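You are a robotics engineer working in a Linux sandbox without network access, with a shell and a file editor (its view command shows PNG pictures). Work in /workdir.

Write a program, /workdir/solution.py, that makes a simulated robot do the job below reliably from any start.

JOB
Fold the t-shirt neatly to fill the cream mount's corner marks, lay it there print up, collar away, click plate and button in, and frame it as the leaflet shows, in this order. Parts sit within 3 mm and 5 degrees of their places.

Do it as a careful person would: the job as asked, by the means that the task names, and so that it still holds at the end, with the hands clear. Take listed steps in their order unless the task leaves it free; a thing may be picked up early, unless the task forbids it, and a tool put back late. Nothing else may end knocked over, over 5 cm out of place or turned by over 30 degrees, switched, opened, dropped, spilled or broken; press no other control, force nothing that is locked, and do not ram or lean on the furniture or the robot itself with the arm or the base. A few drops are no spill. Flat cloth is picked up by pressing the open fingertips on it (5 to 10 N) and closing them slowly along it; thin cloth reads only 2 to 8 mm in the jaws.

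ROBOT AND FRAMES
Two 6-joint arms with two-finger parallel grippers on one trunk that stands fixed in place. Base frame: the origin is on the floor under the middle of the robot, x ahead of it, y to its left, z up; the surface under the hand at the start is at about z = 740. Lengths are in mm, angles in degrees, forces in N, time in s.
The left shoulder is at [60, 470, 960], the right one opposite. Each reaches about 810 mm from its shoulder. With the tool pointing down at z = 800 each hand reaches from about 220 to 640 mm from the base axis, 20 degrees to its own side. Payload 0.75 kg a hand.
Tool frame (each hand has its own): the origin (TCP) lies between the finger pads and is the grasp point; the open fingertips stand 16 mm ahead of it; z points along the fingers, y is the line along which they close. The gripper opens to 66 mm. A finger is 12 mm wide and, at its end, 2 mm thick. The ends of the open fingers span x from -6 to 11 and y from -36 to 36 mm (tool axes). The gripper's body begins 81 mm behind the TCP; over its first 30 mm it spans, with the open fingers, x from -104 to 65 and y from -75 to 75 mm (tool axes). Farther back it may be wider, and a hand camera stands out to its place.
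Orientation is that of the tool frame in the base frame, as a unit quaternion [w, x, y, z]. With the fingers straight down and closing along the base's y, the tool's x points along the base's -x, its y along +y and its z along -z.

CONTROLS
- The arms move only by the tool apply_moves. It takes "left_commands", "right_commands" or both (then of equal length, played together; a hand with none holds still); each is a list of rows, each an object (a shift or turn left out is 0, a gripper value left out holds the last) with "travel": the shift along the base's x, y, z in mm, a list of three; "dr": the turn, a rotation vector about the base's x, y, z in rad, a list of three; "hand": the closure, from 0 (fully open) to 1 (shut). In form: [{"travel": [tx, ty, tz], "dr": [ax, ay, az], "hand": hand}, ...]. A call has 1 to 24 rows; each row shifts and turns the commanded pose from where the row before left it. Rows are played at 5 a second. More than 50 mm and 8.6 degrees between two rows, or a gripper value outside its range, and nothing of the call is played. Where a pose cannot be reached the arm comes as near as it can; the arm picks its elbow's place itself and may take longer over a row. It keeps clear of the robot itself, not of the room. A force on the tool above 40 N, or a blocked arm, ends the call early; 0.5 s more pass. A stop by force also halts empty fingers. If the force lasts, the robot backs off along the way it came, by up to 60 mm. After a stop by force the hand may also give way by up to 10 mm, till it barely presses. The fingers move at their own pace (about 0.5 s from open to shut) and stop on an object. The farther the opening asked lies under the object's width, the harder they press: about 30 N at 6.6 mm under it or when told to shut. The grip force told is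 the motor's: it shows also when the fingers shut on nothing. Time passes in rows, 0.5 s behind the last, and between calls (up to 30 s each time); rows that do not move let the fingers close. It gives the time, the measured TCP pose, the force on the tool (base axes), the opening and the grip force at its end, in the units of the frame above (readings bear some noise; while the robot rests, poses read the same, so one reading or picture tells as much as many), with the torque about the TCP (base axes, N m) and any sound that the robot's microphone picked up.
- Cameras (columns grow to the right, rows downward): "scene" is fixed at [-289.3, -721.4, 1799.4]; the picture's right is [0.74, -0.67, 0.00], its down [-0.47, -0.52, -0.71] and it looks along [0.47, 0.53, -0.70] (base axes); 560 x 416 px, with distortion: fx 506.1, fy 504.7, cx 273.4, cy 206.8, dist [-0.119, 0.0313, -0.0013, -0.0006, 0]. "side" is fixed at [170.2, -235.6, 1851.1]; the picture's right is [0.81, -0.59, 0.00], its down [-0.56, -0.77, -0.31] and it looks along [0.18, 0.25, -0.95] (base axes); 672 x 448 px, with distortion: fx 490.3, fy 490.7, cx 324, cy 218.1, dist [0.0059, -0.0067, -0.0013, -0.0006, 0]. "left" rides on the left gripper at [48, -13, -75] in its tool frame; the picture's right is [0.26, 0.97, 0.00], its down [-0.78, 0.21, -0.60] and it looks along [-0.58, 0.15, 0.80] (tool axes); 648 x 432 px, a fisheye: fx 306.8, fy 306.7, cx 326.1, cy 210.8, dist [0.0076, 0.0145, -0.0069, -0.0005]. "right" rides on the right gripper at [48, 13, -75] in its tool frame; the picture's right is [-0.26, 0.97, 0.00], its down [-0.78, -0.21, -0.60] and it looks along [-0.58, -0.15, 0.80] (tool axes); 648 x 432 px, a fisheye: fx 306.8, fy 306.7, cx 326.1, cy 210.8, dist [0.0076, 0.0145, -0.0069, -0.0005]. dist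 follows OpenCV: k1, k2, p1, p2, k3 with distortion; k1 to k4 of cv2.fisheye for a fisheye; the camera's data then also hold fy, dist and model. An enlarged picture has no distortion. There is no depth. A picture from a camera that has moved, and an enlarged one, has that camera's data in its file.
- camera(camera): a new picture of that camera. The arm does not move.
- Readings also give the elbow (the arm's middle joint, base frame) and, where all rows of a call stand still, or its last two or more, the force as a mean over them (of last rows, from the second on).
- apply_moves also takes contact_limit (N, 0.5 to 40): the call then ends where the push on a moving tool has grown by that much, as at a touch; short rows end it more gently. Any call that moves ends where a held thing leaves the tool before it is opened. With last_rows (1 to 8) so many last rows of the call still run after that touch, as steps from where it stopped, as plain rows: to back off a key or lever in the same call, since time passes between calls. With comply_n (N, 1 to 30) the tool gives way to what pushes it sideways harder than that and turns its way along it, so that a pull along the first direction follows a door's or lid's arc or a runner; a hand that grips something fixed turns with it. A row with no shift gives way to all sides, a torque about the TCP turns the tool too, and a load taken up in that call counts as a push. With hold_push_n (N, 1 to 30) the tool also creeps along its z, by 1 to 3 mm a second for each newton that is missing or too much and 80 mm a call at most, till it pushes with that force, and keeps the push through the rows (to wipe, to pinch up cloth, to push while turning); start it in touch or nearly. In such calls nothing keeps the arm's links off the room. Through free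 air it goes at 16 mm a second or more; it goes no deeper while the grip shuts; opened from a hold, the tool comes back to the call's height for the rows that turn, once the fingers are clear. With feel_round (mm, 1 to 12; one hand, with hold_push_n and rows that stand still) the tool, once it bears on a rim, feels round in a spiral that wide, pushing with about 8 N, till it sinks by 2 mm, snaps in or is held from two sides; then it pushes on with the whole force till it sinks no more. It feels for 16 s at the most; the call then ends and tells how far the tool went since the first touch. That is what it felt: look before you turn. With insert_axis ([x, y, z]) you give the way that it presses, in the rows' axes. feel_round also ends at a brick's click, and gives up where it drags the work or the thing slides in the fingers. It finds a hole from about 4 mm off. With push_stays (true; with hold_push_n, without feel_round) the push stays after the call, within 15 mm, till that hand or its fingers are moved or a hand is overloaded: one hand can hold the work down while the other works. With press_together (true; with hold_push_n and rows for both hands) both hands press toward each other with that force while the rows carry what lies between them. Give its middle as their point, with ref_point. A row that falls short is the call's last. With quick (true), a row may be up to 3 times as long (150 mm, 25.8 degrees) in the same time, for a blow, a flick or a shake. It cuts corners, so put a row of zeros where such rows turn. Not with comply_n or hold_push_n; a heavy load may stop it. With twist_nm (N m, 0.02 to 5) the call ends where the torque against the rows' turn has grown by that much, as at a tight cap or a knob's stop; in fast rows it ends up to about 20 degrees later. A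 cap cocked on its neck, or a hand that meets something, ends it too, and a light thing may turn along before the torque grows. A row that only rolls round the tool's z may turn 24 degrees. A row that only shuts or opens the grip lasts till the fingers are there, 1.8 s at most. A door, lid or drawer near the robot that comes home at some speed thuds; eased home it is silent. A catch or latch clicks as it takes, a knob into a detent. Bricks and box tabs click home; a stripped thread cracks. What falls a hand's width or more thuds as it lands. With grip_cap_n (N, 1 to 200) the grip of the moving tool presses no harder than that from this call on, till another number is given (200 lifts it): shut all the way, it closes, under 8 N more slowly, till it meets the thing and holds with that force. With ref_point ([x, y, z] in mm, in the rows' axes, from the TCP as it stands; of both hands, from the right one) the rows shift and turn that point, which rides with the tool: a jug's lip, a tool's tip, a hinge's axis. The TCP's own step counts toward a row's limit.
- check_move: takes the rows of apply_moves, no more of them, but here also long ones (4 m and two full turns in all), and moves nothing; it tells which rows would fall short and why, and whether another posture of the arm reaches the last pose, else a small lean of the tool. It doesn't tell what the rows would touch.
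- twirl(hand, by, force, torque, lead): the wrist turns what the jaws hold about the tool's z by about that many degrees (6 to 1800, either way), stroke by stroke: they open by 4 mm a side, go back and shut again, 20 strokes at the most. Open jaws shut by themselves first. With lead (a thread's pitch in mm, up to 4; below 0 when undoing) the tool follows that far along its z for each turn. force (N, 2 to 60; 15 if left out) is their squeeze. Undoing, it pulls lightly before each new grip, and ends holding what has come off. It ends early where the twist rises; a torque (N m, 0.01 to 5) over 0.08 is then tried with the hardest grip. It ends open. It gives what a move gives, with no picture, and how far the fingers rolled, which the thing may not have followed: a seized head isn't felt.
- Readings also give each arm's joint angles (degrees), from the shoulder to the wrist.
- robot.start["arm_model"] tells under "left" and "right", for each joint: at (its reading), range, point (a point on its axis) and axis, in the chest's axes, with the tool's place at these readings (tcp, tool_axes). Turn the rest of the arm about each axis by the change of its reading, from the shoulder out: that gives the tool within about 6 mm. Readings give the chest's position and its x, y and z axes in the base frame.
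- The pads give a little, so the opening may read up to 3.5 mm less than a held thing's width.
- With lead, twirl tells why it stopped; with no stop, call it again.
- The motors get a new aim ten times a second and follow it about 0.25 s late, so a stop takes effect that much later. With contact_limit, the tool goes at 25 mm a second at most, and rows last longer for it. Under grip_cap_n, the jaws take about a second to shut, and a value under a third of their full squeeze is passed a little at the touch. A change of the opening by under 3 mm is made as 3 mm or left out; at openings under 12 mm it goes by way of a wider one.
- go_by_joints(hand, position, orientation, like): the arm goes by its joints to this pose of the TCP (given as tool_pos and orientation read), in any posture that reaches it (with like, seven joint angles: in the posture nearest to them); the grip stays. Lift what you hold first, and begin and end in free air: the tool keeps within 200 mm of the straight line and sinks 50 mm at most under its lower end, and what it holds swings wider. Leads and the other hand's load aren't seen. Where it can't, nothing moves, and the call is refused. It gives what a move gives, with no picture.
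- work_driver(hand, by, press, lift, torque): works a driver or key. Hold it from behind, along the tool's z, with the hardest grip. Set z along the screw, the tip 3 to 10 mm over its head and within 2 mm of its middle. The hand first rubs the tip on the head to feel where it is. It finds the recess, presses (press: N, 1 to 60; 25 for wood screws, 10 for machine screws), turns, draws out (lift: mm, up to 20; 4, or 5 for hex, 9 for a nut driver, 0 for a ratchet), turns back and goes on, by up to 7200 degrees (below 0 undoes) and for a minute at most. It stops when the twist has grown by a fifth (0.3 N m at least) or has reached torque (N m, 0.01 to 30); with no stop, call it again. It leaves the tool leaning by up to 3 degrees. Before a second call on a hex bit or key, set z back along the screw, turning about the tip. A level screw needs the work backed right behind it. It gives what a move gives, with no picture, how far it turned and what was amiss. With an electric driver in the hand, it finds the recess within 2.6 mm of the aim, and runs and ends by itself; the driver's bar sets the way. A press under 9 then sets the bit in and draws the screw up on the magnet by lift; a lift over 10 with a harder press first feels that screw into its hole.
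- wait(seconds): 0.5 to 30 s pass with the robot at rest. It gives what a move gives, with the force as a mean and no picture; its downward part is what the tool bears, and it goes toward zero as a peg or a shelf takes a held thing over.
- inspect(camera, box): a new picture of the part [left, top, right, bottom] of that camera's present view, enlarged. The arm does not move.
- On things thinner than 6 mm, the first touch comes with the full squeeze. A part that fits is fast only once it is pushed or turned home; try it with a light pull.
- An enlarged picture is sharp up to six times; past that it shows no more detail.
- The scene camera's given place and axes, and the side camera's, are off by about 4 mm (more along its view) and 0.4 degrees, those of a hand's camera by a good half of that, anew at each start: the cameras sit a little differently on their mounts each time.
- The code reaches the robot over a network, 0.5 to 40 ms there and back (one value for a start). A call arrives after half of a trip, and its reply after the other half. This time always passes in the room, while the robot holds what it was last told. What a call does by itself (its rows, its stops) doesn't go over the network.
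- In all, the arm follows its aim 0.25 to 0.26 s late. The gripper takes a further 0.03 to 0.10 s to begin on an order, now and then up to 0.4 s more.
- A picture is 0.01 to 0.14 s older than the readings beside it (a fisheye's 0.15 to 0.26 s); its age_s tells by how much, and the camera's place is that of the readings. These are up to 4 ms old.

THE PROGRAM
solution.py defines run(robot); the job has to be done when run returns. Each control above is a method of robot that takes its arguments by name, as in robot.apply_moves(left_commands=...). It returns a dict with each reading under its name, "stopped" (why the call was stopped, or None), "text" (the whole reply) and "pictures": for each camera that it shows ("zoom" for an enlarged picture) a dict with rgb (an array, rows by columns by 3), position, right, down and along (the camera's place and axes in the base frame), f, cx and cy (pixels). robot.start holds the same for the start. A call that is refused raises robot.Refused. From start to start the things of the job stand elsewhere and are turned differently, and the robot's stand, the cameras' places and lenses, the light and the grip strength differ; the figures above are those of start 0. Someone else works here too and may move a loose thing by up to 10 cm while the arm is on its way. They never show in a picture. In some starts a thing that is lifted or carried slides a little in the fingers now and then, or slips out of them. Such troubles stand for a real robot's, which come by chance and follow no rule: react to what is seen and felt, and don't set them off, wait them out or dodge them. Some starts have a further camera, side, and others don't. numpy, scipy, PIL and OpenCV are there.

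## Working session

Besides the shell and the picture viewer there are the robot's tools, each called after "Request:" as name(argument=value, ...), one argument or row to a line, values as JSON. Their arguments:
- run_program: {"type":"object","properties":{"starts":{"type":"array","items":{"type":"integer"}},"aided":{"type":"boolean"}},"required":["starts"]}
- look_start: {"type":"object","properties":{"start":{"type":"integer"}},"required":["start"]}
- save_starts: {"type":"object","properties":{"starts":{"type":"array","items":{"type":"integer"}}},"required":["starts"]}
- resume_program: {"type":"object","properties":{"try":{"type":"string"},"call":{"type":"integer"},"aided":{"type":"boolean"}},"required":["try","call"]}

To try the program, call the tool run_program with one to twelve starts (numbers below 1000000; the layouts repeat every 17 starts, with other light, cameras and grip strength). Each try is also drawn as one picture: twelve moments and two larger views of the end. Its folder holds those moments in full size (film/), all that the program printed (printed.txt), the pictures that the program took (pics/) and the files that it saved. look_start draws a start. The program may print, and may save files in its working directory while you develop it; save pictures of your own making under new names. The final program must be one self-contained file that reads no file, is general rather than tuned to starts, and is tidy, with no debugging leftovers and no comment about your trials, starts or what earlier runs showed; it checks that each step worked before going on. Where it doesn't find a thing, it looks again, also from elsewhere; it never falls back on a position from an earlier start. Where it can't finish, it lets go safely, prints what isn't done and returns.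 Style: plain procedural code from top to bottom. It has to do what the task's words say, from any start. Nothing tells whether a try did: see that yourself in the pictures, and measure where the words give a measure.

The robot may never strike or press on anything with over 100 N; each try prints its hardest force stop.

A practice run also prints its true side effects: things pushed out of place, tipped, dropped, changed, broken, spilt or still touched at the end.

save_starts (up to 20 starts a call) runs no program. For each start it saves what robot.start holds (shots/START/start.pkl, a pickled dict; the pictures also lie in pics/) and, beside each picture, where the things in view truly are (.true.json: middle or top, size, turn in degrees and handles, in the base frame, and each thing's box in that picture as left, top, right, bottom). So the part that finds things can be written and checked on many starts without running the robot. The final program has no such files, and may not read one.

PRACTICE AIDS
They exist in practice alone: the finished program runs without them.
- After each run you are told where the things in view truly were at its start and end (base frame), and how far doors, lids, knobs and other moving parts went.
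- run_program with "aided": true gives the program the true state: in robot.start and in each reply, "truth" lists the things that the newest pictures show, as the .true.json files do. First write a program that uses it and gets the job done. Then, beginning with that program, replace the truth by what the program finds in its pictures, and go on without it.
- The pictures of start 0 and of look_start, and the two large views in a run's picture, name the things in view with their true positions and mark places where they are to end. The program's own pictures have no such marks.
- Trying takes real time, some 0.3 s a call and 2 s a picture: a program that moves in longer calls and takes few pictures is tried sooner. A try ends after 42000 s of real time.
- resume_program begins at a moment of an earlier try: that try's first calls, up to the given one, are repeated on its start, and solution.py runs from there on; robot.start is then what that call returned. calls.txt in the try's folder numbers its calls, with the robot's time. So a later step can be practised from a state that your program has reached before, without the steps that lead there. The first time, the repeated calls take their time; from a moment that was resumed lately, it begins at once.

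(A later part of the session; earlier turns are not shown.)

```bash
cd /workdir && cat dev/p_5frame.py dev/devtools.py dev/an.py old/x_common.py; cat tools/b tools/g tools/l
```

```text
# ---------------------------------------------------------------- the frame

def frame_grip(hand, frame):
    """The middle of the long wall that this hand reaches best, and the way from the frame's middle to it."""
    sides = [sign * frame.R[:, 1] for sign in (1, -1)]
    out = min(sides, key=lambda side: abs(norm((frame.top + FRAME[1] * side - shoulder(hand))[:2]) - 380))
    return frame.top + (FRAME[1] - FRAME_WALL / 2) * out - 22 * UP, out


def take_frame(hand):
    """Grips the frame by a long wall. Gives its pose in the hand, its second axis toward that wall."""
    frame = find_frame()
    for _ in range(4):
        tip, out = frame_grip(hand, frame)
        R = attitude(nearest(angle_of(out) + 90, bearing(hand, tip)))
        go(hand, way(level(aim_of(hand), max(aim_of(hand)[2], 870))))
        swing_to(hand, tip + 70 * UP, R, 50)
        before, frame = frame, find_frame()
        if norm(frame_grip(hand, frame)[0] - tip) > 8:
            continue
        go(hand, way(tip + 35 * UP))
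        settle(hand, within=3, degrees=1.5)
        if go(hand, way(aim_of(hand) - 35 * UP, speed=100), way(), way(opening=0, rows=3), way()) and abs(gap(hand) - FRAME_WALL) < 4:
            frame = sight_frame([keep('gripped', view(frame.top, 220))], frame, LYING) or frame
            say('frame', frame.top, frame.top - before.top, angle_of(frame.R[:, 0]), angle_of(before.R[:, 0]))
            if frame.R[:, 1] @ out < 0:
                frame.R = frame.R @ about_up(180)
            return hold_of(hand, frame)
        go(hand, way(opening=50), way(tip + 90 * UP))
        frame = find_frame()
    raise Stuck('the frame could not be gripped')


def carry_frame(hand, hold, middle, lift):
    """Carries the held frame to above a place, its long walls along x and the held one on the hand's own side."""
    now = carried(hand, hold)
    first = angle_of(now.R[:, 0])
    last = nearest(90 - 90 * SIDE[hand], first, 360)
    ways = [way(*bring(hold, now.top + lift * UP, now.R), speed=120)]
    for s in np.linspace(0, 1, 2 + int(abs(last - first) / 15))[1:]:
        ways.append(way(*bring(hold, level(now.top + s * (middle - now.top), FRAME_TOP + lift), about_up(first + s * (last - first))), speed=150))
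    return go(hand, *ways, way()), about_up(last)


def shift_frame(middle, lift=80):
    hold = take_frame('left')
    ok, R = carry_frame('left', hold, middle, lift)
    say('air', (lambda f: f and (f.top - carried('left', hold).top, np.degrees(f.R[:2, 2])))(sight_frame([keep('air', view(carried('left', hold).top, 220, n)) for n in ('side', 'scene')], carried('left', hold), HELD)))
    tip, Q = bring(hold, level(middle, FRAME_TOP), R)
    go('left', way(tip + 15 * UP, Q, speed=150), way(tip - 2 * UP, speed=50), way(), way(opening=40, rows=2), way(), way(tip + 110 * UP))


def place_frame():
    hold = take_frame('right')
    ok, R = carry_frame('right', hold, S.mount, 90)
    for lift in (35, 35):
        tip, Q = bring(hold, on_mount(0, 0, FRAME_TOP + lift), R)
        go('right', way(tip, Q))
        settle('right', within=1, degrees=0.4)
        f = sight_frame([keep('air', view(carried('right', hold).top, 200, n)) for n in ('side', 'scene')], carried('right', hold), HELD)
        if f:
            say('air', f.top - S.mount, f.top - carried('right', hold).top, np.degrees(rotvec(f.R @ R.T)))
            hold = hold_of('right', f)
    tip, Q = bring(hold, on_mount(0, 0, FRAME_TOP + 14), R)
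    go('right', way(tip, Q, speed=80))
    settle('right', within=0.7, degrees=0.3, rounds=5)
    say('over', carried('right', hold).top - S.mount, np.degrees(rotvec(carried('right', hold).R @ R.T)))
    go('right', way(tip - 16 * UP, speed=30), way())
    say('down', carried('right', hold).top - S.mount, np.degrees(rotvec(carried('right', hold).R @ R.T)))
    f = sight_frame([keep('down', view(carried('right', hold).top, 200, n)) for n in ('side', 'scene')], carried('right', hold), HELD)
    if f: say('seen', f.top - S.mount, np.degrees(rotvec(f.R @ R.T)))
    go('right', way(opening=30, rows=2), way(), way(aim_of('right') + 100 * UP))


# ---- development harness
import pickle, time, os, sys, glob, copy, json
class Logged:
    def __init__(s, r, n=0):
        s.r, s.n, s.start, s.Refused = r, n, r.start, r.Refused
        s.t0 = time.time(); s.pending = False
        s.log = open('log.txt', 'w')
    def flush(s):
        if s.pending:
            os.makedirs('state', exist_ok=True)
            pickle.dump({**vars(S), **s.after}, open('state/%d.pkl' % s.n, 'wb'))
    def __getattr__(s, name):
        f = getattr(s.r, name)
        def call(**k):
            s.flush()
            t = time.time(); rep = f(**k); s.n += 1; s.pending = True
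            s.after = copy.deepcopy({k: getattr(S, k) for k in ('sent', 'aim', 'opening', 'sense', 'reading')})
            s.after['_fix'] = [(h, not (rep['stopped'] or 'out of reach' in rep['text'] or 'hold_push_n' in k)) for h in HANDS if h + '_commands' in k]
            o = {a: (len(b) if a.endswith('commands') else b) for a, b in k.items()}
            line = '#%d %s %s real %.1f/%.0f' % (s.n, name, o, time.time() - t, time.time() - s.t0)
            if 'time_s' in rep:
                line += ' t=%.1f' % rep['time_s']
                for h in HANDS:
                    if h + '_commands' in k or name == 'wait':
                        note(rep); line += ' | %s %s e%s F%s g%.1f' % (h[0], tip_of(h).round().astype(int).tolist(), (tip_of(h) - aim_of(h)).round(1).tolist(), [round(f) for f in rep[h + '_contact_force']], rep[h + '_finger_gap'])
                extra = [l for l in rep['text'].split('\n') if not l.startswith(('time_s', 'left_', 'right_', 'chest')) and 'joints allow' not in l and not l.startswith('stops so far') or 'stopped' in l]
                line += ' ' + str(extra) if extra else ''
            if rep.get('stopped'): line += ' STOP ' + str(rep['stopped'])
            s.log.write(line + '\n'); s.log.flush()
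            os.makedirs('shots', exist_ok=True)
            for c, p in rep.get('pictures', {}).items():
                q = dict(p); q['rgb'] = cv2.imencode('.jpg', p['rgb'][:, :, ::-1], [cv2.IMWRITE_JPEG_QUALITY, 97])[1]
                pickle.dump({'cam': q, 'name': k.get('camera'), 'zoom': c == 'zoom', 'now': {a: b for a, b in S.now.items() if a not in ('text', 'arm_model')}, 'truth': rep.get('truth'), 'S': {a: b for a, b in vars(S).items() if a not in ('now', 'truth')}}, open('shots/%d.pkl' % s.n, 'wb'))
            if rep.get('truth'): S.truth = {**getattr(S, 'truth', {}), **{t['name'].split()[-1]: t for t in rep['truth']}}
            return rep
        return call
def say(*a):
    robot.log.write(' '.join(str(x) for x in a) + '\n'); robot.log.flush()
def dev_begin(r, run=None, call=0, state=None):
    global robot
    np.set_printoptions(precision=1, suppress=True, linewidth=200)
    if run is None:
        begin(Logged(r))
    else:
        robot = Logged(r, call)
        vars(S).update(pickle.load(open('/workdir/runs/%s/state/%d.pkl' % (run, state or call), 'rb')))
        for h, keep_aim in vars(S).pop('_fix'): take_stand(h, keep_aim)
    if r.start.get('truth'): S.truth = {**getattr(S, 'truth', {}), **{t['name'].split()[-1]: t for t in r.start['truth']}}
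def keep(name, c):
    cv2.imwrite('v_%03d_%s.png' % (robot.n, name), c['rgb'][:, :, ::-1]); return c
def snap(name, centre=(460, 30, 745), half=230, cam=None):
    return keep(name, view(vec(*centre), half, cam))
def shirt():
    t = S.truth['t-shirt']; say('shirt', {k: t.get(k) for k in ('centre', 'own_corners', 'neck', 'lies_open', 'top_z')}); return t
def start_no(): return int(os.getcwd().split('start')[-1].split('_')[0])
def run_no(): return int(os.path.basename(os.getcwd()).split('_')[0])
def layout_truth():
    th = {}
    for f in glob.glob('/workdir/shots/%d/pics/*.true.json' % (start_no() % 17)):
        for t in json.load(open(f))['things']: th[t['name'].split()[-1]] = t
    S.truth = {**th, **getattr(S, 'truth', {})}
def done(): robot.flush()
def angles(hand, p, R):
    e, w, spare = posture(hand, p, R); az = bearing(hand, w); o = heading(az)
    up = np.degrees(np.arctan2((e - shoulder(hand)) @ o, (e - shoulder(hand))[2])); fore = np.arctan2((w - e) @ o, (w - e)[2])
    roll, pitch, spin = Rotation.from_matrix((about_up(az) @ turn([0, fore, 0])).T @ R).as_euler('ZYZ', degrees=True)
    return vec(az, up - ELBOW_SET, np.degrees(fore) - up + ELBOW_SET, roll, pitch, spin, spare)
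def body_points(tip, R, opening):
    op = opening / 2; P = []
    for lo, hi in (((-25, -77, -100), (25, 77, -65)), ((-110, -27, -135), (-45, 27, -92)), ((42, -25, -92), (67, 25, -68)), ((-35, -35, -230), (35, 35, -100)), ((-27, -op - 26, -62), (27, op + 26, -50)), ((-6, -op - 2, 14), (8, op + 2, 16))):
        P.append(np.stack(np.meshgrid(*[np.linspace(a, b, max(2, int((b - a) / 14) + 1)) for a, b in zip(lo, hi)]), -1).reshape(-1, 3))
    return np.vstack(P) @ R.T + tip - TIP * R[:, 2]
_plan = plan
def plan(legs):
    from scipy.spatial import cKDTree
    steps = _plan(legs); worst = 999; told = set()
    for i, st in enumerate(steps):
        for h, (tip, R, g) in st.items():
            q = angles(h, tip - TIP * R[:, 2], R)
            if h not in told and not (q[6] > -1 and 12 < q[4] < 125 and abs(q[5]) < 173 and abs(q[3]) < 100 and q[2] < 172): say('UNREACHABLE', h, i, tip, q); told.add(h)
        both = [st.get(h) or (*S.aim[h], S.opening[h]) for h in HANDS]
        if norm(both[0][0] - both[1][0]) < 330:
            d = cKDTree(body_points(*both[0])).query(body_points(*both[1]))[0].min()
            if d < worst: worst, k = d, i
    if worst < 22: say('CLOSE', round(worst), 'row', k)
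    return steps
import sys, pickle, glob, os, json, numpy as np, cv2
sys.path[:0]=['/workdir/dev','/workdir/tools']
np.set_printoptions(precision=1, suppress=True, linewidth=200)
from mont import mont
for f in ['/workdir/dev/base.py']+sorted(glob.glob('/workdir/dev/p_*.py')): exec(compile(open(f).read(),f,'exec'))
def shot(run,n):
    d=pickle.load(open(f'/workdir/runs/{run}/shots/{n}.pkl','rb'))
    c=d['cam']; c['rgb']=np.ascontiguousarray(cv2.imdecode(c['rgb'],1)[:,:,::-1]); c['_now']=d['now']; c['_name']=d['name']; c['_zoom']=d['zoom']; c['_truth']=d['truth']
    if 'S' in d:
        vars(S).update(d['S']); S.now=d['now']
        if run.startswith('030'): recal(run)
        c=corrected(d['name'],c)
    return c
def ortho_(c,x0,x1,y0,y1,z,res=1.0):
    X,Y=np.meshgrid(np.arange(x1,x0,-res),np.arange(y1,y0,-res),indexing='ij')
    uv=project(c,np.stack([X,Y,X*0+z],-1)).astype(np.float32)
    return cv2.remap(c['rgb'],uv[...,0],uv[...,1],cv2.INTER_LINEAR)
def bgr(a): return np.ascontiguousarray(a[:,:,::-1])
def truth_of(s):
    th={}
    for f in glob.glob(f'/workdir/shots/{s%17}/pics/*.true.json'):
        for t in json.load(open(f))['things']: th[t['name'].split()[-1]]=t
    return th
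def say(*a): print(*a)
def grid(im,x1,y1,res,step=50,col=(255,0,0)):
    im=im.copy()
    for x in range(int(x1//step)*step,int(x1-im.shape[0]*res),-step):
        r=int((x1-x)/res); cv2.line(im,(0,r),(8,r),col,1); cv2.putText(im,str(x),(9,r+4),0,.35,col,1)
    for y in range(int(y1//step)*step,int(y1-im.shape[1]*res),-step):
        c=int((y1-y)/res); cv2.line(im,(c,im.shape[0]-8),(c,im.shape[0]),col,1); cv2.putText(im,str(y),(c-10,im.shape[0]-11),0,.35,col,1)
    return im
def named(run,pat):
    return [int(os.path.basename(f).split('_')[1]) for f in sorted(glob.glob(f'/workdir/runs/{run}/v_*{pat}*.png'))]
def runs_of(n): return [os.path.basename(d) for d in sorted(glob.glob('/workdir/runs/%03d_*'%n),key=lambda d:int(d.split('start')[1]))]

def recal(run):
    s,S.mount=pickle.load(open(f'/workdir/runs/{run}/sight.pkl','rb')); S.arm_error={h:np.zeros(9) for h in HANDS}; S.lens_error={}; S.sent={}; S.aim={}
    solve_errors([(n,int(p is not None),np.c_[E,np.eye(len(x),3)*(p is not None)] if n in HANDS else E,x-(0 if len(x)==6 else vec(0,0,1.2)),C) for n,p,E,x,C in s])
def named_shot(run,pat): return shot(run,named(run,pat)[0])
def named(run,pat):
    return [int(os.path.basename(f).split('_')[1].split('.')[0]) for f in sorted(glob.glob(f'/workdir/runs/{run}/v_*_{pat}.png'))]
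def plan_view(c,x0,x1,y0,y1,res,z=745,label=''):
    im=cv2.resize(bgr(ortho_(c,x0,x1,y0,y1,z,res/2)),None,fx=.5,fy=.5,interpolation=cv2.INTER_AREA)
    im=grid(im,x1,y1,res,200 if res>2.5 else 100 if res>1 else 50); cv2.putText(im,label,(40,14),0,.45,(0,0,255),1,cv2.LINE_AA); return im
def angles(hand, p, R):
    e, w, spare = posture(hand, p, R); az = bearing(hand, w); o = heading(az)
    up = np.degrees(np.arctan2((e - shoulder(hand)) @ o, (e - shoulder(hand))[2])); fore = np.arctan2((w - e) @ o, (w - e)[2])
    roll, pitch, spin = Rotation.from_matrix((about_up(az) @ turn([0, fore, 0])).T @ R).as_euler('ZYZ', degrees=True)
    return vec(az, up - ELBOW_SET, np.degrees(fore) - up + ELBOW_SET, roll, pitch, spin)
COL=[(200,0,0),(0,0,220),(0,150,0),(200,0,200),(0,160,200),(200,160,0),(0,0,0),(120,120,120),(90,0,120),(0,90,255),(120,60,0),(0,200,120)]
def scatter(x,y,c,xr=None,yr=None,title='',w=260,h=220):
    xr=xr or (min(x),max(x)+1e-9); yr=yr or (min(y),max(y)+1e-9); im=np.full((h,w,3),255,np.uint8)
    X=lambda v:int(5+(v-xr[0])/(xr[1]-xr[0])*(w-10)); Y=lambda v:int(h-5-(v-yr[0])/(yr[1]-yr[0])*(h-10))
    for v in np.arange(np.ceil(yr[0]),yr[1]+.01,max(1,round((yr[1]-yr[0])/6))): cv2.line(im,(0,Y(v)),(w,Y(v)),(220,220,220)); cv2.putText(im,'%g'%v,(0,Y(v)),0,.3,(0,0,0))
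    cv2.line(im,(X(0),0),(X(0),h),(220,220,220))
    for a,b,k in zip(x,y,c): cv2.circle(im,(X(a),Y(b)),1,COL[int(k)%12],-1)
    cv2.putText(im,'%s x %.0f..%.0f'%(title,*xr),(25,12),0,.4,(0,0,0)); cv2.rectangle(im,(0,0),(w-1,h-1),(0,0,0)); return im
def park():
    go_both((way([250,480,1020],attitude(0),speed=245),way([250,-480,1020],attitude(0),speed=245)))
def flat(P,z=TABLE): return vec(P[0],P[1],z)
def pinch(h,P,yaw,opening=36,z=TABLE,lean=(0,0)):
    P=flat(P,z); R=within_reach(h,P-6*UP,attitude(yaw,lean))
    go(h,way(P+[0,0,70],R,opening,speed=245),way(P+[0,0,15]),way(P+[0,0,-6],speed=60))
    go(h,way(rows=1),way(opening=0,rows=5),way(rows=1),hold_push_n=7)
    say('pinch',h,P,tip_of(h),gap(h)); return R
def shift_part(k,to):
    t=S.truth[k]; P=flat(t['centre'],748); yaw=nearest(t['yaw'],bearing('right',P)) if k=='plate' else 30
    go('right',way(P+[0,0,100],attitude(yaw),45,speed=245),way(P,speed=120),way(rows=2),way(opening=0),way(P+[0,0,80]),way(flat(to,830),attitude(0),speed=245),way(flat(to,760),speed=150),way(flat(to,746),speed=40),way(rows=3),way(opening=45,rows=2),way(rows=1),way(flat(to,900)))
def let_go(hs,opening=30,back=(0,0,0)):
    legs=[{h:way(opening=opening) for h in hs},{h:way(rows=1) for h in hs}]
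    at={h:S.cmd[h][0]+TIP*S.cmd[h][1][:,2] for h in hs}
    sg={'left':vec(1,1,1),'right':vec(1,-1,1)}
    legs+=[{h:way(at[h]-35*S.cmd[h][1][:,2]+sg[h]*back,speed=120) for h in hs},{h:way(at[h]-35*S.cmd[h][1][:,2]+sg[h]*back+60*UP) for h in hs}]
    play(plan(legs))

def at(h): return S.cmd[h][0]+TIP*S.cmd[h][1][:,2]
SG={'left':1,'right':-1}
def spread(yc=25,x0=315):
    t=shirt(); B=np.array(t['own_corners'][1])+[8,5,0]
    pinch('left',B,0)
    go('left',way(flat(B,770)+[-10,0,0]),way(flat(B,780)+[-50,50,0],attitude(0,(0,-20))))
    t=shirt(); A=np.array(t['own_corners'][0])+[-8,6,-10]
    go('right',way(A+[0,0,100],within_reach('right',A,attitude(70)),30,speed=245),way(A+[0,0,20]),way(A,speed=60),way(opening=0),way(A+[0,0,50]))
    def both(x,z,w=122,lean=1,**k): return (way([x,yc+w,z],attitude(0,(20*lean,-20*lean)),**k),way([x,yc-w,z],attitude(0,(20*lean,20*lean)),**k))
    go_both(both(450,950,90),both(480,1130),both(600,1100),both(610,1070),both(520,950,lean=.6),both(430,840,lean=.2),both(x0+15,765,lean=0),both(x0,752,lean=0,speed=60),both(x0,752,lean=0,rows=2))
def axes_of():
    t=shirt(); c=np.array(t['own_corners']); o=flat(c[:2].mean(0)); u=unit(flat(t['neck'])-o)
    return o,u,np.cross(UP,u)
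def arc(a,b,height,n=6,**k):
    return [way(a+(b-a)*(1-np.cos(t))/2+UP*height*np.sin(t),**k) for t in np.linspace(0,np.pi,n+1)[1:]]
def carry(to,heights,n=6,R={},speed=120):
    arcs={h:arc(at(h),to[h],heights[h],n,speed=speed) for h in to}
    for h in R:
        R0=S.cmd[h][1]
        for i,w in enumerate(arcs[h]): w.R=turn((i+1)/n*rotvec(R[h]@R0.T))@R0
    play(plan([{h:arcs[h][i] for h in to} for i in range(n)]+[{h:way(rows=2) for h in to}]))
def aside(h): go(h,way([300,SG[h]*400,900],attitude(0),speed=245))
def run_no(): return int(os.path.basename(os.getcwd()).split('_')[0])
def true_mount(): layout_truth(); return vec(*S.truth['holder']['centre'][:2],749)+[177.4,0,0]
def quick_fix():
    import importlib.util
    g={}; src=open('/tmp/pnp.py').read().split("if __name__")[0]; exec(src,g)
    S.fix={k:np.zeros(6) for k in S.cams}; S.M=true_mount()
    x=g['fit'](view('side',S.M,170),S.M,np.zeros(6)); S.fix['side']=x[0]; say('fix',x[:4])
def look(name,centre=(460,30,745),half=230,z=745):
    c=view('side',centre,half); cv2.imwrite('v_%03d_%s_side.png'%(robot.n,name),c['rgb'][:,:,::-1]); return cloth_outline(c,z)
def box_of(L,toward=0):
    (cx,cy),(a,b),ang=cv2.minAreaRect(L[:,:2].astype(np.float32)); ang=nearest(ang,toward,90)
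    u=heading(ang); w=np.cross(UP,u); s,t=L@u,L@w
    o=u*(s.min()+s.max())/2+w*(t.min()+t.max())/2+TABLE*UP
    say('box',o,'ang %.1f size %.0f %.0f fill %.2f'%(ang,np.ptp(s),np.ptp(t),cv2.contourArea(L[:,:2].astype(np.float32))/np.ptp(s)/np.ptp(t))); return o,u,w,np.ptp(s),np.ptp(t)
def pinch_many(T,opening=36,rows=2,push=7,z=4):
    R={h:within_reach(h,P-3*UP,Rh) for h,(P,Rh) in T.items()}
    play(plan([{h:way(T[h][0]+60*UP,R[h],opening,speed=245) for h in T},{h:way(T[h][0]+20*UP) for h in T},{h:way(T[h][0]+z*UP,speed=80) for h in T}]))
    play(plan([{h:way(rows=3) for h in T},{h:way(opening=0,rows=rows) for h in T}]),hold_push_n=push)
    say('pinch',[(h,T[h][0],tip_of(h),gap(h)) for h in T])
def scoop_pose(h,E,out,tilt,opening,outside):
    """Fingertip middle and attitude with the outer finger on the table just outside the edge point E."""
    yaw=nearest(np.degrees(np.arctan2(out[1],out[0]))-90,bearing(h,E))
    R=within_reach(h,E,attitude(yaw,-tilt*out[:2])); y=R[:,1]*np.sign(R[:,1]@out)
    return R,y
def scoop(T,tilt=25,opening=44,outside=10,slide=0,steps=2,press=4,z=TABLE):
    G={h:scoop_pose(h,E,out,tilt,opening,outside) for h,(E,out) in T.items()}
    def w(h,op,dist,dz,**k):
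        (E,out),(R,y)=T[h],G[h]; return way(flat(E,z)+out*dist+y*(-op/2)+UP*dz,R,op,**k)
    legs=[{h:w(h,opening,outside,60,speed=245) for h in T},{h:w(h,opening,outside,15) for h in T},{h:w(h,opening,outside,-press,speed=60) for h in T},{h:way(rows=1) for h in T}]
    legs+=[{h:w(h,opening*(1-s),outside-s*(outside+slide),-press) for h in T} for s in np.arange(1,steps+1)/steps]
    play(plan(legs)); say('scoop',[(h,T[h][0],tip_of(h),gap(h),force(h)) for h in T])
def nip(T,opening=24,push=7,z=12,steps=2):
    R={h:within_reach(h,P,Rh) for h,(P,Rh) in T.items()}
    play(plan([{h:way(T[h][0]+60*UP,R[h],opening,speed=245) for h in T},{h:way(T[h][0]+(z+12)*UP) for h in T},{h:way(T[h][0]+z*UP,speed=60) for h in T}]))
    play(plan([{h:way(rows=4) for h in T}]),hold_push_n=push)
    play(plan([{h:way(opening=12,rows=steps) for h in T},{h:way(opening=0) for h in T}]),hold_push_n=push)
    say('nip',[(h,T[h][0],tip_of(h),gap(h)) for h in T])
#!/bin/bash
# usage: tools/b exp.py  (experiment on stdin if no file)
cd /workdir
cat dev/base.py $(ls dev/p_*.py 2>/dev/null) dev/devtools.py > solution.py
cat >> solution.py
python3 -m py_compile solution.py && date
#!/bin/bash
# tools/g RUN regex [start]: matching log lines
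for d in /workdir/runs/$(printf %03d $1)_start${3:-*}; do echo "== $(basename $d)"; grep -E "$2" $d/log.txt | sed -E "s/apply_moves//; s/_commands//g; s/'//g; s/array//g; s/ +/ /g; s/real [^ ]*//; s/\(the readings are from after the stop\)//; s/; the commanded pose is now the measured one//g; s/ STOP .*/ STOP/; s/([0-9]\.[0-9])[0-9]+/\1/g" | cut -c1-${W:-170}; tail -n 4 $d/printed.txt; done
#!/bin/bash
# tools/l RUN [start]: condensed log
for n in $(echo $1 | tr , ' '); do for d in /workdir/runs/$(printf %03d $n)_start${2:-*}; do echo "== $(basename $d)"; sed -E "s/apply_moves//; s/_commands//g; s/'//g; s/\{camera: (\w+), box[^}]*\}/\1/; s/array//g; s/ +/ /g; s/\(the readings are from after the stop\)//; s/; the commanded pose is now the measured one//g; s/ STOP .*/ STOP/" $d/log.txt | grep -v "${3:-^shirt}" | cut -c1-${W:-230}; tail -n 8 $d/printed.txt; done; done
```

View /workdir/start0/pics/000_side.png

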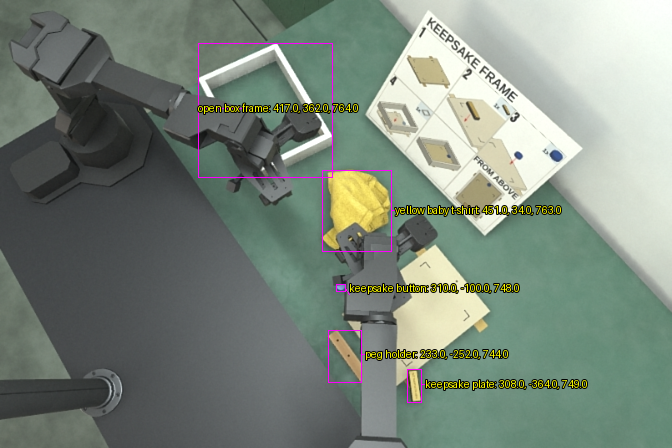

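```bash
cd /workdir && ls runs | sed -E 's/_start.*//' | uniq -c | tr '\n' ' '; echo; ls runs/028_*; ls runs/028_*/ | head -50; cat tools/v tools/o; ls old/dev1
```

```text
      1 002       1 003       1 005       2 006       1 007      12 008      11 009      12 010      12 011       1 012       1 013       1 014       1 015       1 016       1 017       1 018       1 019       1 020       1 021       1 022       1 023       4 024       1 025       1 026       1 027       1 028       3 029      12 030      10 031       2 032       7 033 
calls.txt
film
film.png
log.txt
pics
printed.txt
shots
solution.py
state
v_049_a_side.png
v_054_b_side.png
v_057_c_scene.png
v_060_d_side.png
v_061_e_scene.png
calls.txt
film
film.png
log.txt
pics
printed.txt
shots
solution.py
state
v_049_a_side.png
v_054_b_side.png
v_057_c_scene.png
v_060_d_side.png
v_061_e_scene.png
#!/usr/bin/env python3
# tools/v RUN PATTERN[,PATTERN] [cols] [width] [starts]: montage of a batch's v_ pictures
import sys,glob,cv2
sys.path.insert(0,'/workdir/tools')
from mont import mont
a=sys.argv[1:]+[None]*4
ims=[]
for run in a[0].split(','):
  for d in sorted(glob.glob('/workdir/runs/%03d_*'%int(run)),key=lambda d:int(d.split('start')[1])):
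    s=d.split('start')[1]
    if a[4] and s not in a[4].split(','): continue
    fs=sorted({f for p in a[1].split(',') for f in glob.glob(d+'/v_*_%s.png'%p)})
    for f in fs:
        im=cv2.imread(f); w=int(a[3] or 400); im=cv2.resize(im,(w,int(im.shape[0]*w/im.shape[1])),interpolation=cv2.INTER_AREA)
        cv2.putText(im,s+' '+f.split('/v_')[1][:-4],(3,14),0,.45,(0,0,255),1,cv2.LINE_AA); ims.append(im)
mont(ims,cols=int(a[2] or 4),w=int(a[3] or 400))
#!/usr/bin/env python3
# tools/o RUN PATTERNS x0,x1,y0,y1 cols res [starts]: top-down montage; 'm' prefix = relative to the mount, 'z' = relative to fold zone
exec(open('/workdir/dev/an.py').read())
a=sys.argv[1:]+[None]*4; rel=a[2][0] if a[2][0] in 'mz' else ''; box=np.array(list(map(float,a[2].lstrip('mz').split(',')))); res=float(a[4]); ims=[]
for n in a[0].split(','):
  for run in runs_of(int(n)):
    s=run.split('start')[1]
    if a[5] and s not in a[5].split(','): continue
    for f in sorted({f for p in a[1].split(',') for f in glob.glob(f'/workdir/runs/{run}/v_*_{p}.png')}):
        k=os.path.basename(f)[:-4].split('_'); c=shot(run,int(k[1]))
        o=np.repeat({'':vec(0,0),'m':S.mount[:2],'z':vec(getattr(S,'edge',0),getattr(S,'lane',0))}[rel],2)
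        ims.append(plan_view(c,*(box+o),res,755,s+' '+k[1]+k[2]))
mont(ims,cols=int(a[3]),w=ims[0].shape[1])
an.py
base.py
devtools.py
geo.py
p_1vision.py
x_common.py
```

```bash
cd /workdir && for n in 024 025 026 027 028; do d=$(ls -d runs/${n}_* | head -1); echo "=== $d"; awk '/^def run\(/,0' $d/solution.py; done; cat runs/028_*/log.txt | cut -c1-220 | tail -30
```

```text
=== runs/024_start1
def run(r):
    dev_begin(r); keep_cams(); park(); rs=np.random.RandomState(start_no()); data=[]
    def rnd(h):
        while True:
            P=vec(rs.uniform(250,560),SG[h]*rs.uniform(160,520),rs.uniform(850,980)); 
            R=within_reach(h,P,attitude(bearing(h,P)+rs.uniform(-50,50),rs.uniform(-12,12,2)))
            if reachable(h,P-16*R[:,2],R) and joints(h,P-16*R[:,2],R)[4]>20: return P,R
    def rec(legs):
        paths=plan(legs); q0={h:joints(h,*S.cmd[h]) for h in HANDS}; rep=play(paths)
        data.append({h:(np.array([q0[h]]+[joints(h,p,R) for p,R,g in paths[h]]),np.array(S.now[h+'_joint angles']),S.cmd[h],pose(h),force(h),rep['stopped'] or 'out of reach' in rep['text']) for h in HANDS})
    for i in range(22):
        T={h:rnd(h) for h in HANDS}
        rec([{h:way(*T[h],speed=245) for h in HANDS}])
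        if i%3==0: rec([{h:way(rows=3) for h in HANDS}])
        rec([{h:way(at(h)-[0,0,30],speed=70) for h in HANDS}])
        for k in range(2): rec([{h:way(at(h)+rs.normal(0,5,3)) for h in HANDS}])
    pickle.dump(data,open('fr.pkl','wb'))
=== runs/025_start18
def run(r):
    dev_begin(r,'011_start18',47,46); quick_fix(); M=S.M
    L=look('a',(400,0,750),160,755); o,u,w,a,b=box_of(L)
    v=run_no()-25; h='right'
    E=vec(352,-53,740)
    if v==0:
        R=attitude(0,(0,35)); P=E+[0,6,0]; touch_close(h,P,R,30,z=18)
    elif v==1:
        R=attitude(90); P=E+[0,14,0]; touch_close(h,P,R,30)
    elif v==2:
        R=attitude(0); P=E+[0,12,0]; touch_close(h,P,R,36)
    if v<3:
        D=vec(M[0],M[1]-69,0)-flat(E,0); T=at(h)
        go(h,way(flat(T,765),speed=80),way(flat(T+[D[0]*.7,-30,0],768),speed=120)); look('b',(450,-50,750),190)
        go(h,way(flat(T+[D[0],-90,0],775),speed=120),way(flat(T+D,775),speed=120),way(flat(T+D,758),speed=60),way(rows=1)); snap('c','scene',M,170)
        let_go([h],30)
    else:
        E=vec(433,18,740); R=within_reach(h,E,attitude(90)); P=E+[-8,0,0]; touch_close(h,P,R,36); T=at(h)
        go(h,way(flat(T,765),speed=80),way(flat(T+[110,0,0],768),speed=120)); look('b',(450,-50,750),190)
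        go(h,way([570,-60,772],attitude(30),speed=120),way([520,-200,778],attitude(-40),speed=120),way([M[0]-82,M[1],778],attitude(-90),speed=120),way([M[0]-82,M[1],758],speed=60),way(rows=1)); snap('c','scene',M,170)
        let_go([h],30)
    go(h,way([250,-480,1020],attitude(0),speed=245)); L=look('d',M,170,760); box_of(L); snap('e','scene',M,170); done()
=== runs/026_start18
def run(r):
    dev_begin(r,'011_start18',47,46); quick_fix(); M=S.M
    L=look('a',(400,0,750),160,755); o,u,w,a,b=box_of(L)
    v=run_no()-25; h='right'
    E=vec(352,-53,740)
    if v==0:
        R=attitude(0,(0,35)); P=E+[0,6,0]; touch_close(h,P,R,30,z=18)
    elif v==1:
        R=attitude(90); P=E+[0,14,0]; touch_close(h,P,R,30)
    elif v==2:
        R=attitude(0); P=E+[0,12,0]; touch_close(h,P,R,36)
    if v<3:
        D=vec(M[0],M[1]-69,0)-flat(E,0); T=at(h)
        go(h,way(flat(T,765),speed=80),way(flat(T+[D[0]*.7,-30,0],768),speed=120)); look('b',(450,-50,750),190)
        go(h,way(flat(T+[D[0],-90,0],775),speed=120),way(flat(T+D,775),speed=120),way(flat(T+D,758),speed=60),way(rows=1)); snap('c','scene',M,170)
        let_go([h],30)
    else:
        E=vec(433,18,740); R=within_reach(h,E,attitude(90)); P=E+[-8,0,0]; touch_close(h,P,R,36); T=at(h)
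        go(h,way(flat(T,765),speed=80),way(flat(T+[110,0,0],768),speed=120)); look('b',(450,-50,750),190)
        go(h,way([570,-60,772],attitude(30),speed=120),way([520,-200,778],attitude(-40),speed=120),way([M[0]-82,M[1],778],attitude(-90),speed=120),way([M[0]-82,M[1],758],speed=60),way(rows=1)); snap('c','scene',M,170)
        let_go([h],30)
    go(h,way([250,-480,1020],attitude(0),speed=245)); L=look('d',M,170,760); box_of(L); snap('e','scene',M,170); done()
=== runs/027_start18
def run(r):
    dev_begin(r,'011_start18',47,46); quick_fix(); M=S.M
    L=look('a',(400,0,750),160,755); o,u,w,a,b=box_of(L)
    v=run_no()-25; h='right'
    E=vec(352,-53,740)
    if v==0:
        R=attitude(0,(0,35)); P=E+[0,6,0]; touch_close(h,P,R,30,z=18)
    elif v==1:
        R=attitude(90); P=E+[0,14,0]; touch_close(h,P,R,30)
    elif v==2:
        R=attitude(0); P=E+[0,12,0]; touch_close(h,P,R,36)
    if v<3:
        D=vec(M[0],M[1]-69,0)-flat(E,0); T=at(h)
        go(h,way(flat(T,765),speed=80),way(flat(T+[D[0]*.7,-30,0],768),speed=120)); look('b',(450,-50,750),190)
        go(h,way(flat(T+[D[0],-90,0],775),speed=120),way(flat(T+D,775),speed=120),way(flat(T+D,758),speed=60),way(rows=1)); snap('c','scene',M,170)
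        let_go([h],30)
    else:
        E=vec(433,18,740); R=within_reach(h,E,attitude(90)); P=E+[-8,0,0]; touch_close(h,P,R,36); T=at(h)
        go(h,way(flat(T,765),speed=80),way(flat(T+[110,0,0],768),speed=120)); look('b',(450,-50,750),190)
        go(h,way([570,-60,772],attitude(30),speed=120),way([520,-200,778],attitude(-40),speed=120),way([M[0]-82,M[1],778],attitude(-90),speed=120),way([M[0]-82,M[1],758],speed=60),way(rows=1)); snap('c','scene',M,170)
        let_go([h],30)
    go(h,way([250,-480,1020],attitude(0),speed=245)); L=look('d',M,170,760); box_of(L); snap('e','scene',M,170); done()
=== runs/028_start18
def run(r):
    dev_begin(r,'011_start18',47,46); quick_fix(); M=S.M
    L=look('a',(400,0,750),160,755); o,u,w,a,b=box_of(L)
    v=run_no()-25; h='right'
    E=vec(352,-53,740)
    if v==0:
        R=attitude(0,(0,35)); P=E+[0,6,0]; touch_close(h,P,R,30,z=18)
    elif v==1:
        R=attitude(90); P=E+[0,14,0]; touch_close(h,P,R,30)
    elif v==2:
        R=attitude(0); P=E+[0,12,0]; touch_close(h,P,R,36)
    if v<3:
        D=vec(M[0],M[1]-69,0)-flat(E,0); T=at(h)
        go(h,way(flat(T,765),speed=80),way(flat(T+[D[0]*.7,-30,0],768),speed=120)); look('b',(450,-50,750),190)
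        go(h,way(flat(T+[D[0],-90,0],775),speed=120),way(flat(T+D,775),speed=120),way(flat(T+D,758),speed=60),way(rows=1)); snap('c','scene',M,170)
        let_go([h],30)
    else:
        E=vec(433,18,740); R=within_reach(h,E,attitude(90)); P=E+[-8,0,0]; touch_close(h,P,R,36); T=at(h)
        go(h,way(flat(T,765),speed=80),way(flat(T+[110,0,0],768),speed=120)); look('b',(450,-50,750),190)
        go(h,way([570,-60,772],attitude(30),speed=120),way([520,-200,778],attitude(-40),speed=120),way([M[0]-82,M[1],778],attitude(-90),speed=120),way([M[0]-82,M[1],758],speed=60),way(rows=1)); snap('c','scene',M,170)
        let_go([h],30)
    go(h,way([250,-480,1020],attitude(0),speed=245)); L=look('d',M,170,760); box_of(L); snap('e','scene',M,170); done()
#48 inspect {'camera': 'side', 'box': [388, 171, 541, 309]} real 0.8/1
fix (array([ 7.4, 16.3, 29.6, -0. ,  0. , -0. ]), np.float64(0.08346793745735206), np.int64(96), 3)
#49 inspect {'camera': 'side', 'box': [286, 218, 429, 354]} real 0.7/2
box [335.4  24.1 740. ] ang -1.3 size 190 143 fill 0.89
#50 apply_moves {'right_commands': 14} real 11.0/13 t=162.0 | r [418.5, 6.7, 765.5] F[-10.3, -13.3, 10.5] gap 34.8
#51 apply_moves {'right_commands': 6, 'hold_push_n': 7} real 51.4/64 t=163.7 | r [418.8, 7.1, 765.6] F[-9.0, -12.0, 9.8] gap 34.8
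touch [419.8   7.7 749.6]
#52 apply_moves {'right_commands': 1, 'hold_push_n': 7} real 55.6/120 t=165.4 | r [420.5, 9.7, 764.9] F[-7.3, -10.1, 11.3] gap 4.9
closed [421.6  10.5 749. ] 4.9
#53 apply_moves {'right_commands': 7} real 55.6/175 t=167.5 | r [524.5, 7.1, 771.7] F[-2.3, -1.9, 3.4] gap 4.7
#54 inspect {'camera': 'side', 'box': [295, 187, 464, 345]} real 1.5/177
#55 apply_moves {'right_commands': 24} real 227.2/404 t=173.0 | r [455.6, -235.3, 777.5] F[10.2, 7.2, -3.7] gap 4.2
#56 apply_moves {'right_commands': 5} real 59.9/464 t=174.5 | r [427.3, -251.9, 773.5] F[1.7, 0.3, 11.4] gap 4.2
#57 inspect {'camera': 'scene', 'box': [278, 223, 414, 351]} real 0.9/465
#58 apply_moves {'right_commands': 6} real 57.9/523 t=177.3 | r [420.7, -255.6, 848.9] F[-1.3, -1.3, -4.9] gap 30.2
#59 apply_moves {'right_commands': 11} real 6.5/530 t=180.1 | r [249.1, -477.8, 1028.3] F[2.8, 1.0, 0.4] gap 30.2
#60 inspect {'camera': 'side', 'box': [388, 171, 541, 309]} real 0.7/530
box [ 508.5 -230.   740. ] ang 27.2 size 196 148 fill 0.88
#61 inspect {'camera': 'scene', 'box': [278, 223, 414, 351]} real 1.1/532
```

```bash
cd /workdir && tools/v 24,25,26,27,28 'side' 6 300 && python3 -c "
import cv2; print(cv2.imread('/tmp/m.png').shape)"
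```

```text
(400, 1800, 3)
```

View /tmp/m.png

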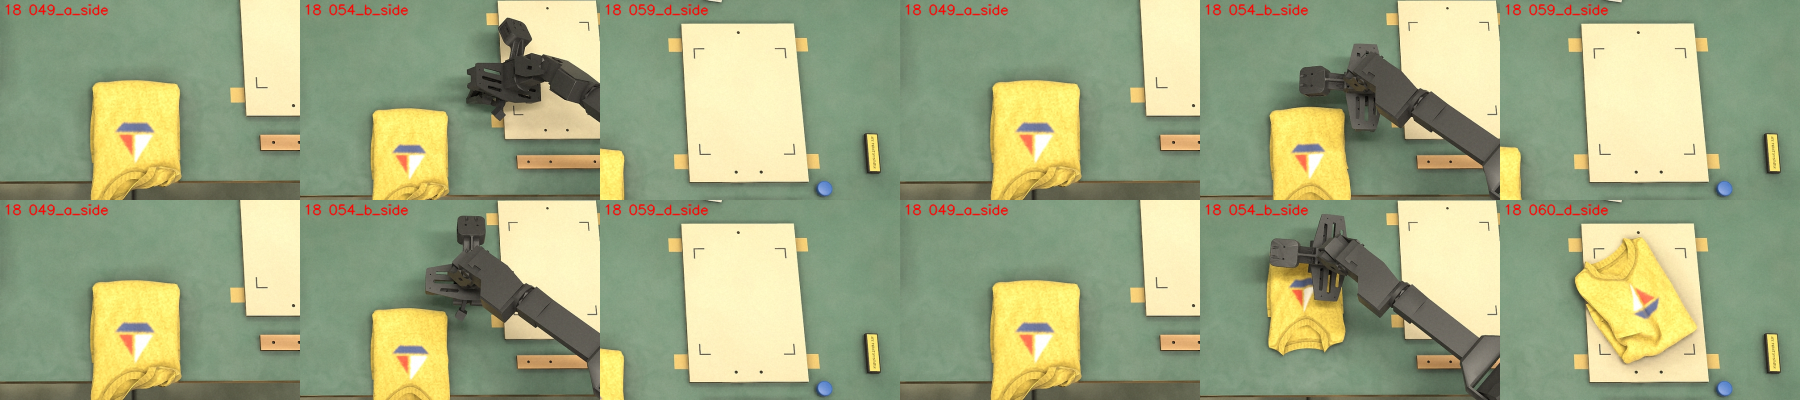

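```bash
cd /workdir && for n in 009 010 011; do d=$(ls -d runs/${n}_* | head -1); echo "=== $d"; awk '/^def run\(/,0' $d/solution.py; done; awk '/^def side_fold|^def half_fold|^def fold/,/^def run/' runs/011_start18/solution.py | head -60; cat shots/0/pics/*side.true.json | python3 -c "
import json,sys
d=json.load(sys.stdin)
for t in d['things']: print(t)
print({k:v for k,v in d.items() if k!='things'})"
```

```text
=== runs/009_start1
def run(r):
    dev_begin(r); keep_cams(); layout_truth(); t=shirt()
    v=start_no()//17
    go_both((way([250,520,1020],attitude(0)),way([300,-330,1020],attitude(0))))
    if v>=8:
        F=S.truth['frame']; c=np.array(F['centre']); a=np.radians(F['yaw']); ex=vec(np.cos(a),np.sin(a),0); ey=np.cross(UP,ex)
        if ex[1]<0: ex=-ex
        if ey[0]>0: ey=-ey
        P=c+ex*103.5 if v!=10 else c+ey*143.5
        n=ex if v!=10 else ey
        yaw=(np.degrees(np.arctan2(n[1],n[0]))-90+90)%180-90
        P[2]=788-(36 if v!=9 else 22)
        go('left',way(P+[0,0,100],attitude(yaw),45),way(P,speed=100),way(rows=1)); picture('left')
        go('left',way(opening=0)); picture('left'); robot.wait(seconds=.5)
        go('left',way(P+[0,0,90],speed=60)); robot.wait(seconds=1); say(S.truth['frame']); picture('left'); snap('fr','scene',c,250)
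        go('left',way(P+[-100,-100,160],speed=150),way(P+[-100,-100,160],attitude(yaw-30))); robot.wait(seconds=3); say(S.truth['frame']); picture('left'); snap('fr','scene',c+[-100,-100,100],250)
        return
    B=np.array(t['own_corners'][1])+[8,8,0]
    pinch('right',B,attitude(0))
    if v<5:
        yaw=[0,180,0,0,45][v]; R=attitude(yaw,(0,0)); x=430
        go('right',way([x,60,1000]),way([x,120,1185],R),way(rows=3)); shirt(); snap('hang','scene',[x,100,950],300); snap('hang','side',[x,100,950],300)
        if v==2: go('right',way([x,190,1150]),way([x,100,1000]),way([x,-200,775]))
        elif v==3: go('right',way([x,190,1150]),way([x,100,1000]),way([x,-60,880]))
        else: go('right',way([x,150,1130]),way([x,-200,775]))
    elif v==5: go('right',way([400,-50,800]),way([400,-230,790]))
    elif v==6: go('right',way([350,-20,900]),way([300,-230,850]))
    elif v==7: go('right',way([450,0,900]),way([520,-260,800]))
    shirt(); snap('laid','side',[450,0,750],300)
=== runs/010_start1
def run(r):
    dev_begin(r); keep_cams(); layout_truth(); v=start_no()//17
    park(); shift_part('plate',[420,-450]); t=shirt(); yc=20
    B=np.array(t['own_corners'][1])+[8,5,0]
    if v<6:
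        pinch('left',B,0)
        go('left',way(flat(B,770)+[-10,0,0]),way(flat(B,780)+[-50,50,0],attitude(0,(10,-30))))
        t=shirt(); A=np.array(t['own_corners'][0])+[-8,6,-10]
        go('right',way(A+[0,0,100],within_reach('right',A,attitude(70)),30,speed=245),way(A+[0,0,20]),way(A,speed=60),way(opening=0),way(A+[0,0,50])); shirt()
        RL,RR=attitude([0,90,-45,0,0,0][v]*(1 if v!=1 else .8),(20,-20)),attitude([0,90,45,90,90,90][v],(20,20))
        def both(x,z,w=122,speed=200,**k): return (way([x,yc+w,z],RL,speed=speed,**k),way([x,yc-w,z],RR,speed=speed,**k))
        go_both(both(450,950,90),both(480,1130),both(480,1130,rows=3)); shirt(); snap('up','scene',[480,yc,950],300); snap('up','side',[480,yc,950],300)
        if v<3: go_both(both(600,1100),both(610,1070),both(520,950),both(430,840),both(320,755))
        elif v==3: go_both(both(640,1100),both(640,1000),both(500,850),both(310,755))
        elif v==4: go_both(both(400,1100),both(400,1100,rows=3),both(600,1000,speed=245),both(520,860,speed=245),both(320,755))
        else:
            go_both(both(380,1100),both(380,1100,rows=3))
            P=plan([dict(zip(HANDS,l)) for l in (both(600,1050,speed=245),both(480,850,speed=245),both(400,800,speed=245))])
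            play({h:p[2::3]+p[-1:] for h,p in P.items()},quick=True); go_both(both(320,755))
        shirt(); top('down'); let_go(HANDS,30,(-10,10,0)); park(); shirt(); top('flat')
    else:
        pinch('right',B,0)
        to={6:(-30,-50),7:(-30,-50),8:(-30,-50),9:(-150,60),10:(-150,60),11:(-40,-200)}[v]
        go('right',way(flat(B,770)+[-10,0,0]),way(flat(B,775)+[*to,0],attitude(30,(10,30))))
        t=shirt(); snap('B','scene',t['centre'],200); A0=np.array(t['own_corners'][0])
        yaw,off,op,lean={6:(-45,(-10,10,-12),45,(0,0)),7:(0,(-10,0,-12),36,(0,0)),8:(-90,(-2,10,-12),36,(0,0)),9:(45,(-5,5,-10),30,(-10,10)),10:(0,(-8,2,-10),30,(0,15)),11:(-45,(-10,10,-15),45,(0,0))}[v]
        A=A0+off
        go('left',way(A+[0,0,100],within_reach('left',A,attitude(yaw,lean)),op,speed=245),way(A+[0,0,20]),way(A,speed=60)); picture('left'); shirt()
        go('left',way(opening=0),way(A+[0,0,50])); shirt(); snap('A','scene',A,150)
        RL,RR=attitude(0,(20,-20)),attitude(0,(20,20))
        def both(x,z,w=122,speed=200,**k): return (way([x,yc+w,z],RL,speed=speed,**k),way([x,yc-w,z],RR,speed=speed,**k))
        go_both(both(420,950,90),both(340,1130),both(330,1130,rows=3)); shirt(); snap('up','scene',[340,yc,950],300)
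        go_both(both(340,1070),both(430,950),both(520,840),both(630,755)); shirt(); top('down'); let_go(HANDS,30,(0,10,0)); park(); shirt(); top('flat')
=== runs/011_start1
def run(r):
    dev_begin(r); keep_cams(); layout_truth(); v=start_no()//17
    park(); shift_part('plate',[420,-450]); spread()
    mode=v%4; k=v//4
    op=[16,24,16][k]; hf=[.8,.8,1.0][k]; F=74
    if mode!=0: let_go(HANDS,[16,30,24][k],(0,0,0)); park(); top('flat')
    o,u,w=axes_of()
    def P(a,d,h,z=0): return o+u*a+w*d*SG[h]+UP*z
    if mode==0:
        go('right',way(at('right'),attitude(0,(0,25))))
        carry({'left':P(0,2*F-119,'left',14)},{'left':43*hf}); let_go(['left'],op,(0,-8,0)); aside('left')
        carry({'right':P(0,2*F-119,'right',14)},{'right':43*hf},R={'right':attitude(0)}); let_go(['right'],op,(0,-8,0)); park(); top('hems')
    if mode in(0,1):
        for h in HANDS:
            pinch(h,P(255,148,h),-SG[h]*15); carry({h:P(255,2*F-148,h,20)},{h:74*hf}); let_go([h],op,(0,0,0)); aside(h)
        park(); top('sleeves')
    if mode==1:
        c=np.array(shirt()['own_corners'])
        for h,C in zip(HANDS,c[[1,0]]):
            pinch(h,C+u*12-w*6*SG[h],0); carry({h:P(10,2*F-119,h,14)},{h:43*hf}); let_go([h],op,(0,-8,0)); aside(h)
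        park(); top('hems')
    if mode>=2:
        for h,g in (HANDS,HANDS[::-1]):
            a=[12,45][mode-2]; d=[119,123][mode-2]
            pinch(h,P(255,148,h),-SG[h]*15); pinch(g,P(a,d,h),0)
            carry({h:P(255,2*F-148,h,20),g:P(a,2*F-d,h,14)},{h:74*hf,g:(d-F)*hf}); let_go(HANDS,op,(0,0,0)); park(); top('side')
    shirt()
    for h in HANDS:
        Q=P(312,64,h); pinch(h,Q,bearing(h,Q))
    carry({h:P(5,64,h,22) for h in HANDS},{h:130 for h in HANDS},8,R={h:attitude(-SG[h]*35,(0,-SG[h]*20)) for h in HANDS},speed=180)
    top('held'); let_go(HANDS,op+6,(-10,5,0)); park(); shirt(); top('packet'); snap('packet','scene',P(90,0,'left'),170)
{'name': 'yellow baby t-shirt', 'centre': [451.0, 34.0, 763.0], 'corners': [[342.0, 16.0, 748.0], [488.0, -45.0, 742.0], [536.0, 66.0, 748.0], [453.0, 142.0, 743.0]], 'top_z': 810.0, 'own_corners': [[493.0, -27.0, 775.0], [345.0, 9.0, 742.0], [461.0, 131.0, 741.0], [516.0, -15.0, 767.0]], 'lies_open': 0.25, 'neck': [504.0, -27.0, 742.0], 'box': [322, 170, 391, 251]}
{'name': 'open box frame', 'centre': [417.0, 362.0, 764.0], 'size': [221.0, 301.0, 48.0], 'yaw': -8.0, 'tilt': 0, 'foot_top_z': [740.0, 788.0], 'box': [198, 43, 332, 177]}
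{'name': 'keepsake plate', 'centre': [308.0, -364.0, 749.0], 'size': [64.0, 20.0, 17.0], 'yaw': -121.0, 'tilt': 3, 'foot_top_z': [739.0, 759.0], 'box': [407, 369, 421, 402]}
{'name': 'keepsake button', 'centre': [310.0, -100.0, 748.0], 'size': [24.0, 24.0, 17.0], 'yaw': 101.0, 'tilt': 0, 'foot_top_z': [740.0, 757.0], 'box': [336, 284, 345, 291]}
{'name': 'peg holder', 'centre': [233.0, -252.0, 744.0], 'size': [160.0, 24.0, 9.0], 'yaw': -90.0, 'tilt': 0, 'foot_top_z': [740.0, 749.0], 'box': [328, 330, 361, 382]}
{'time_s': 0.0}
```

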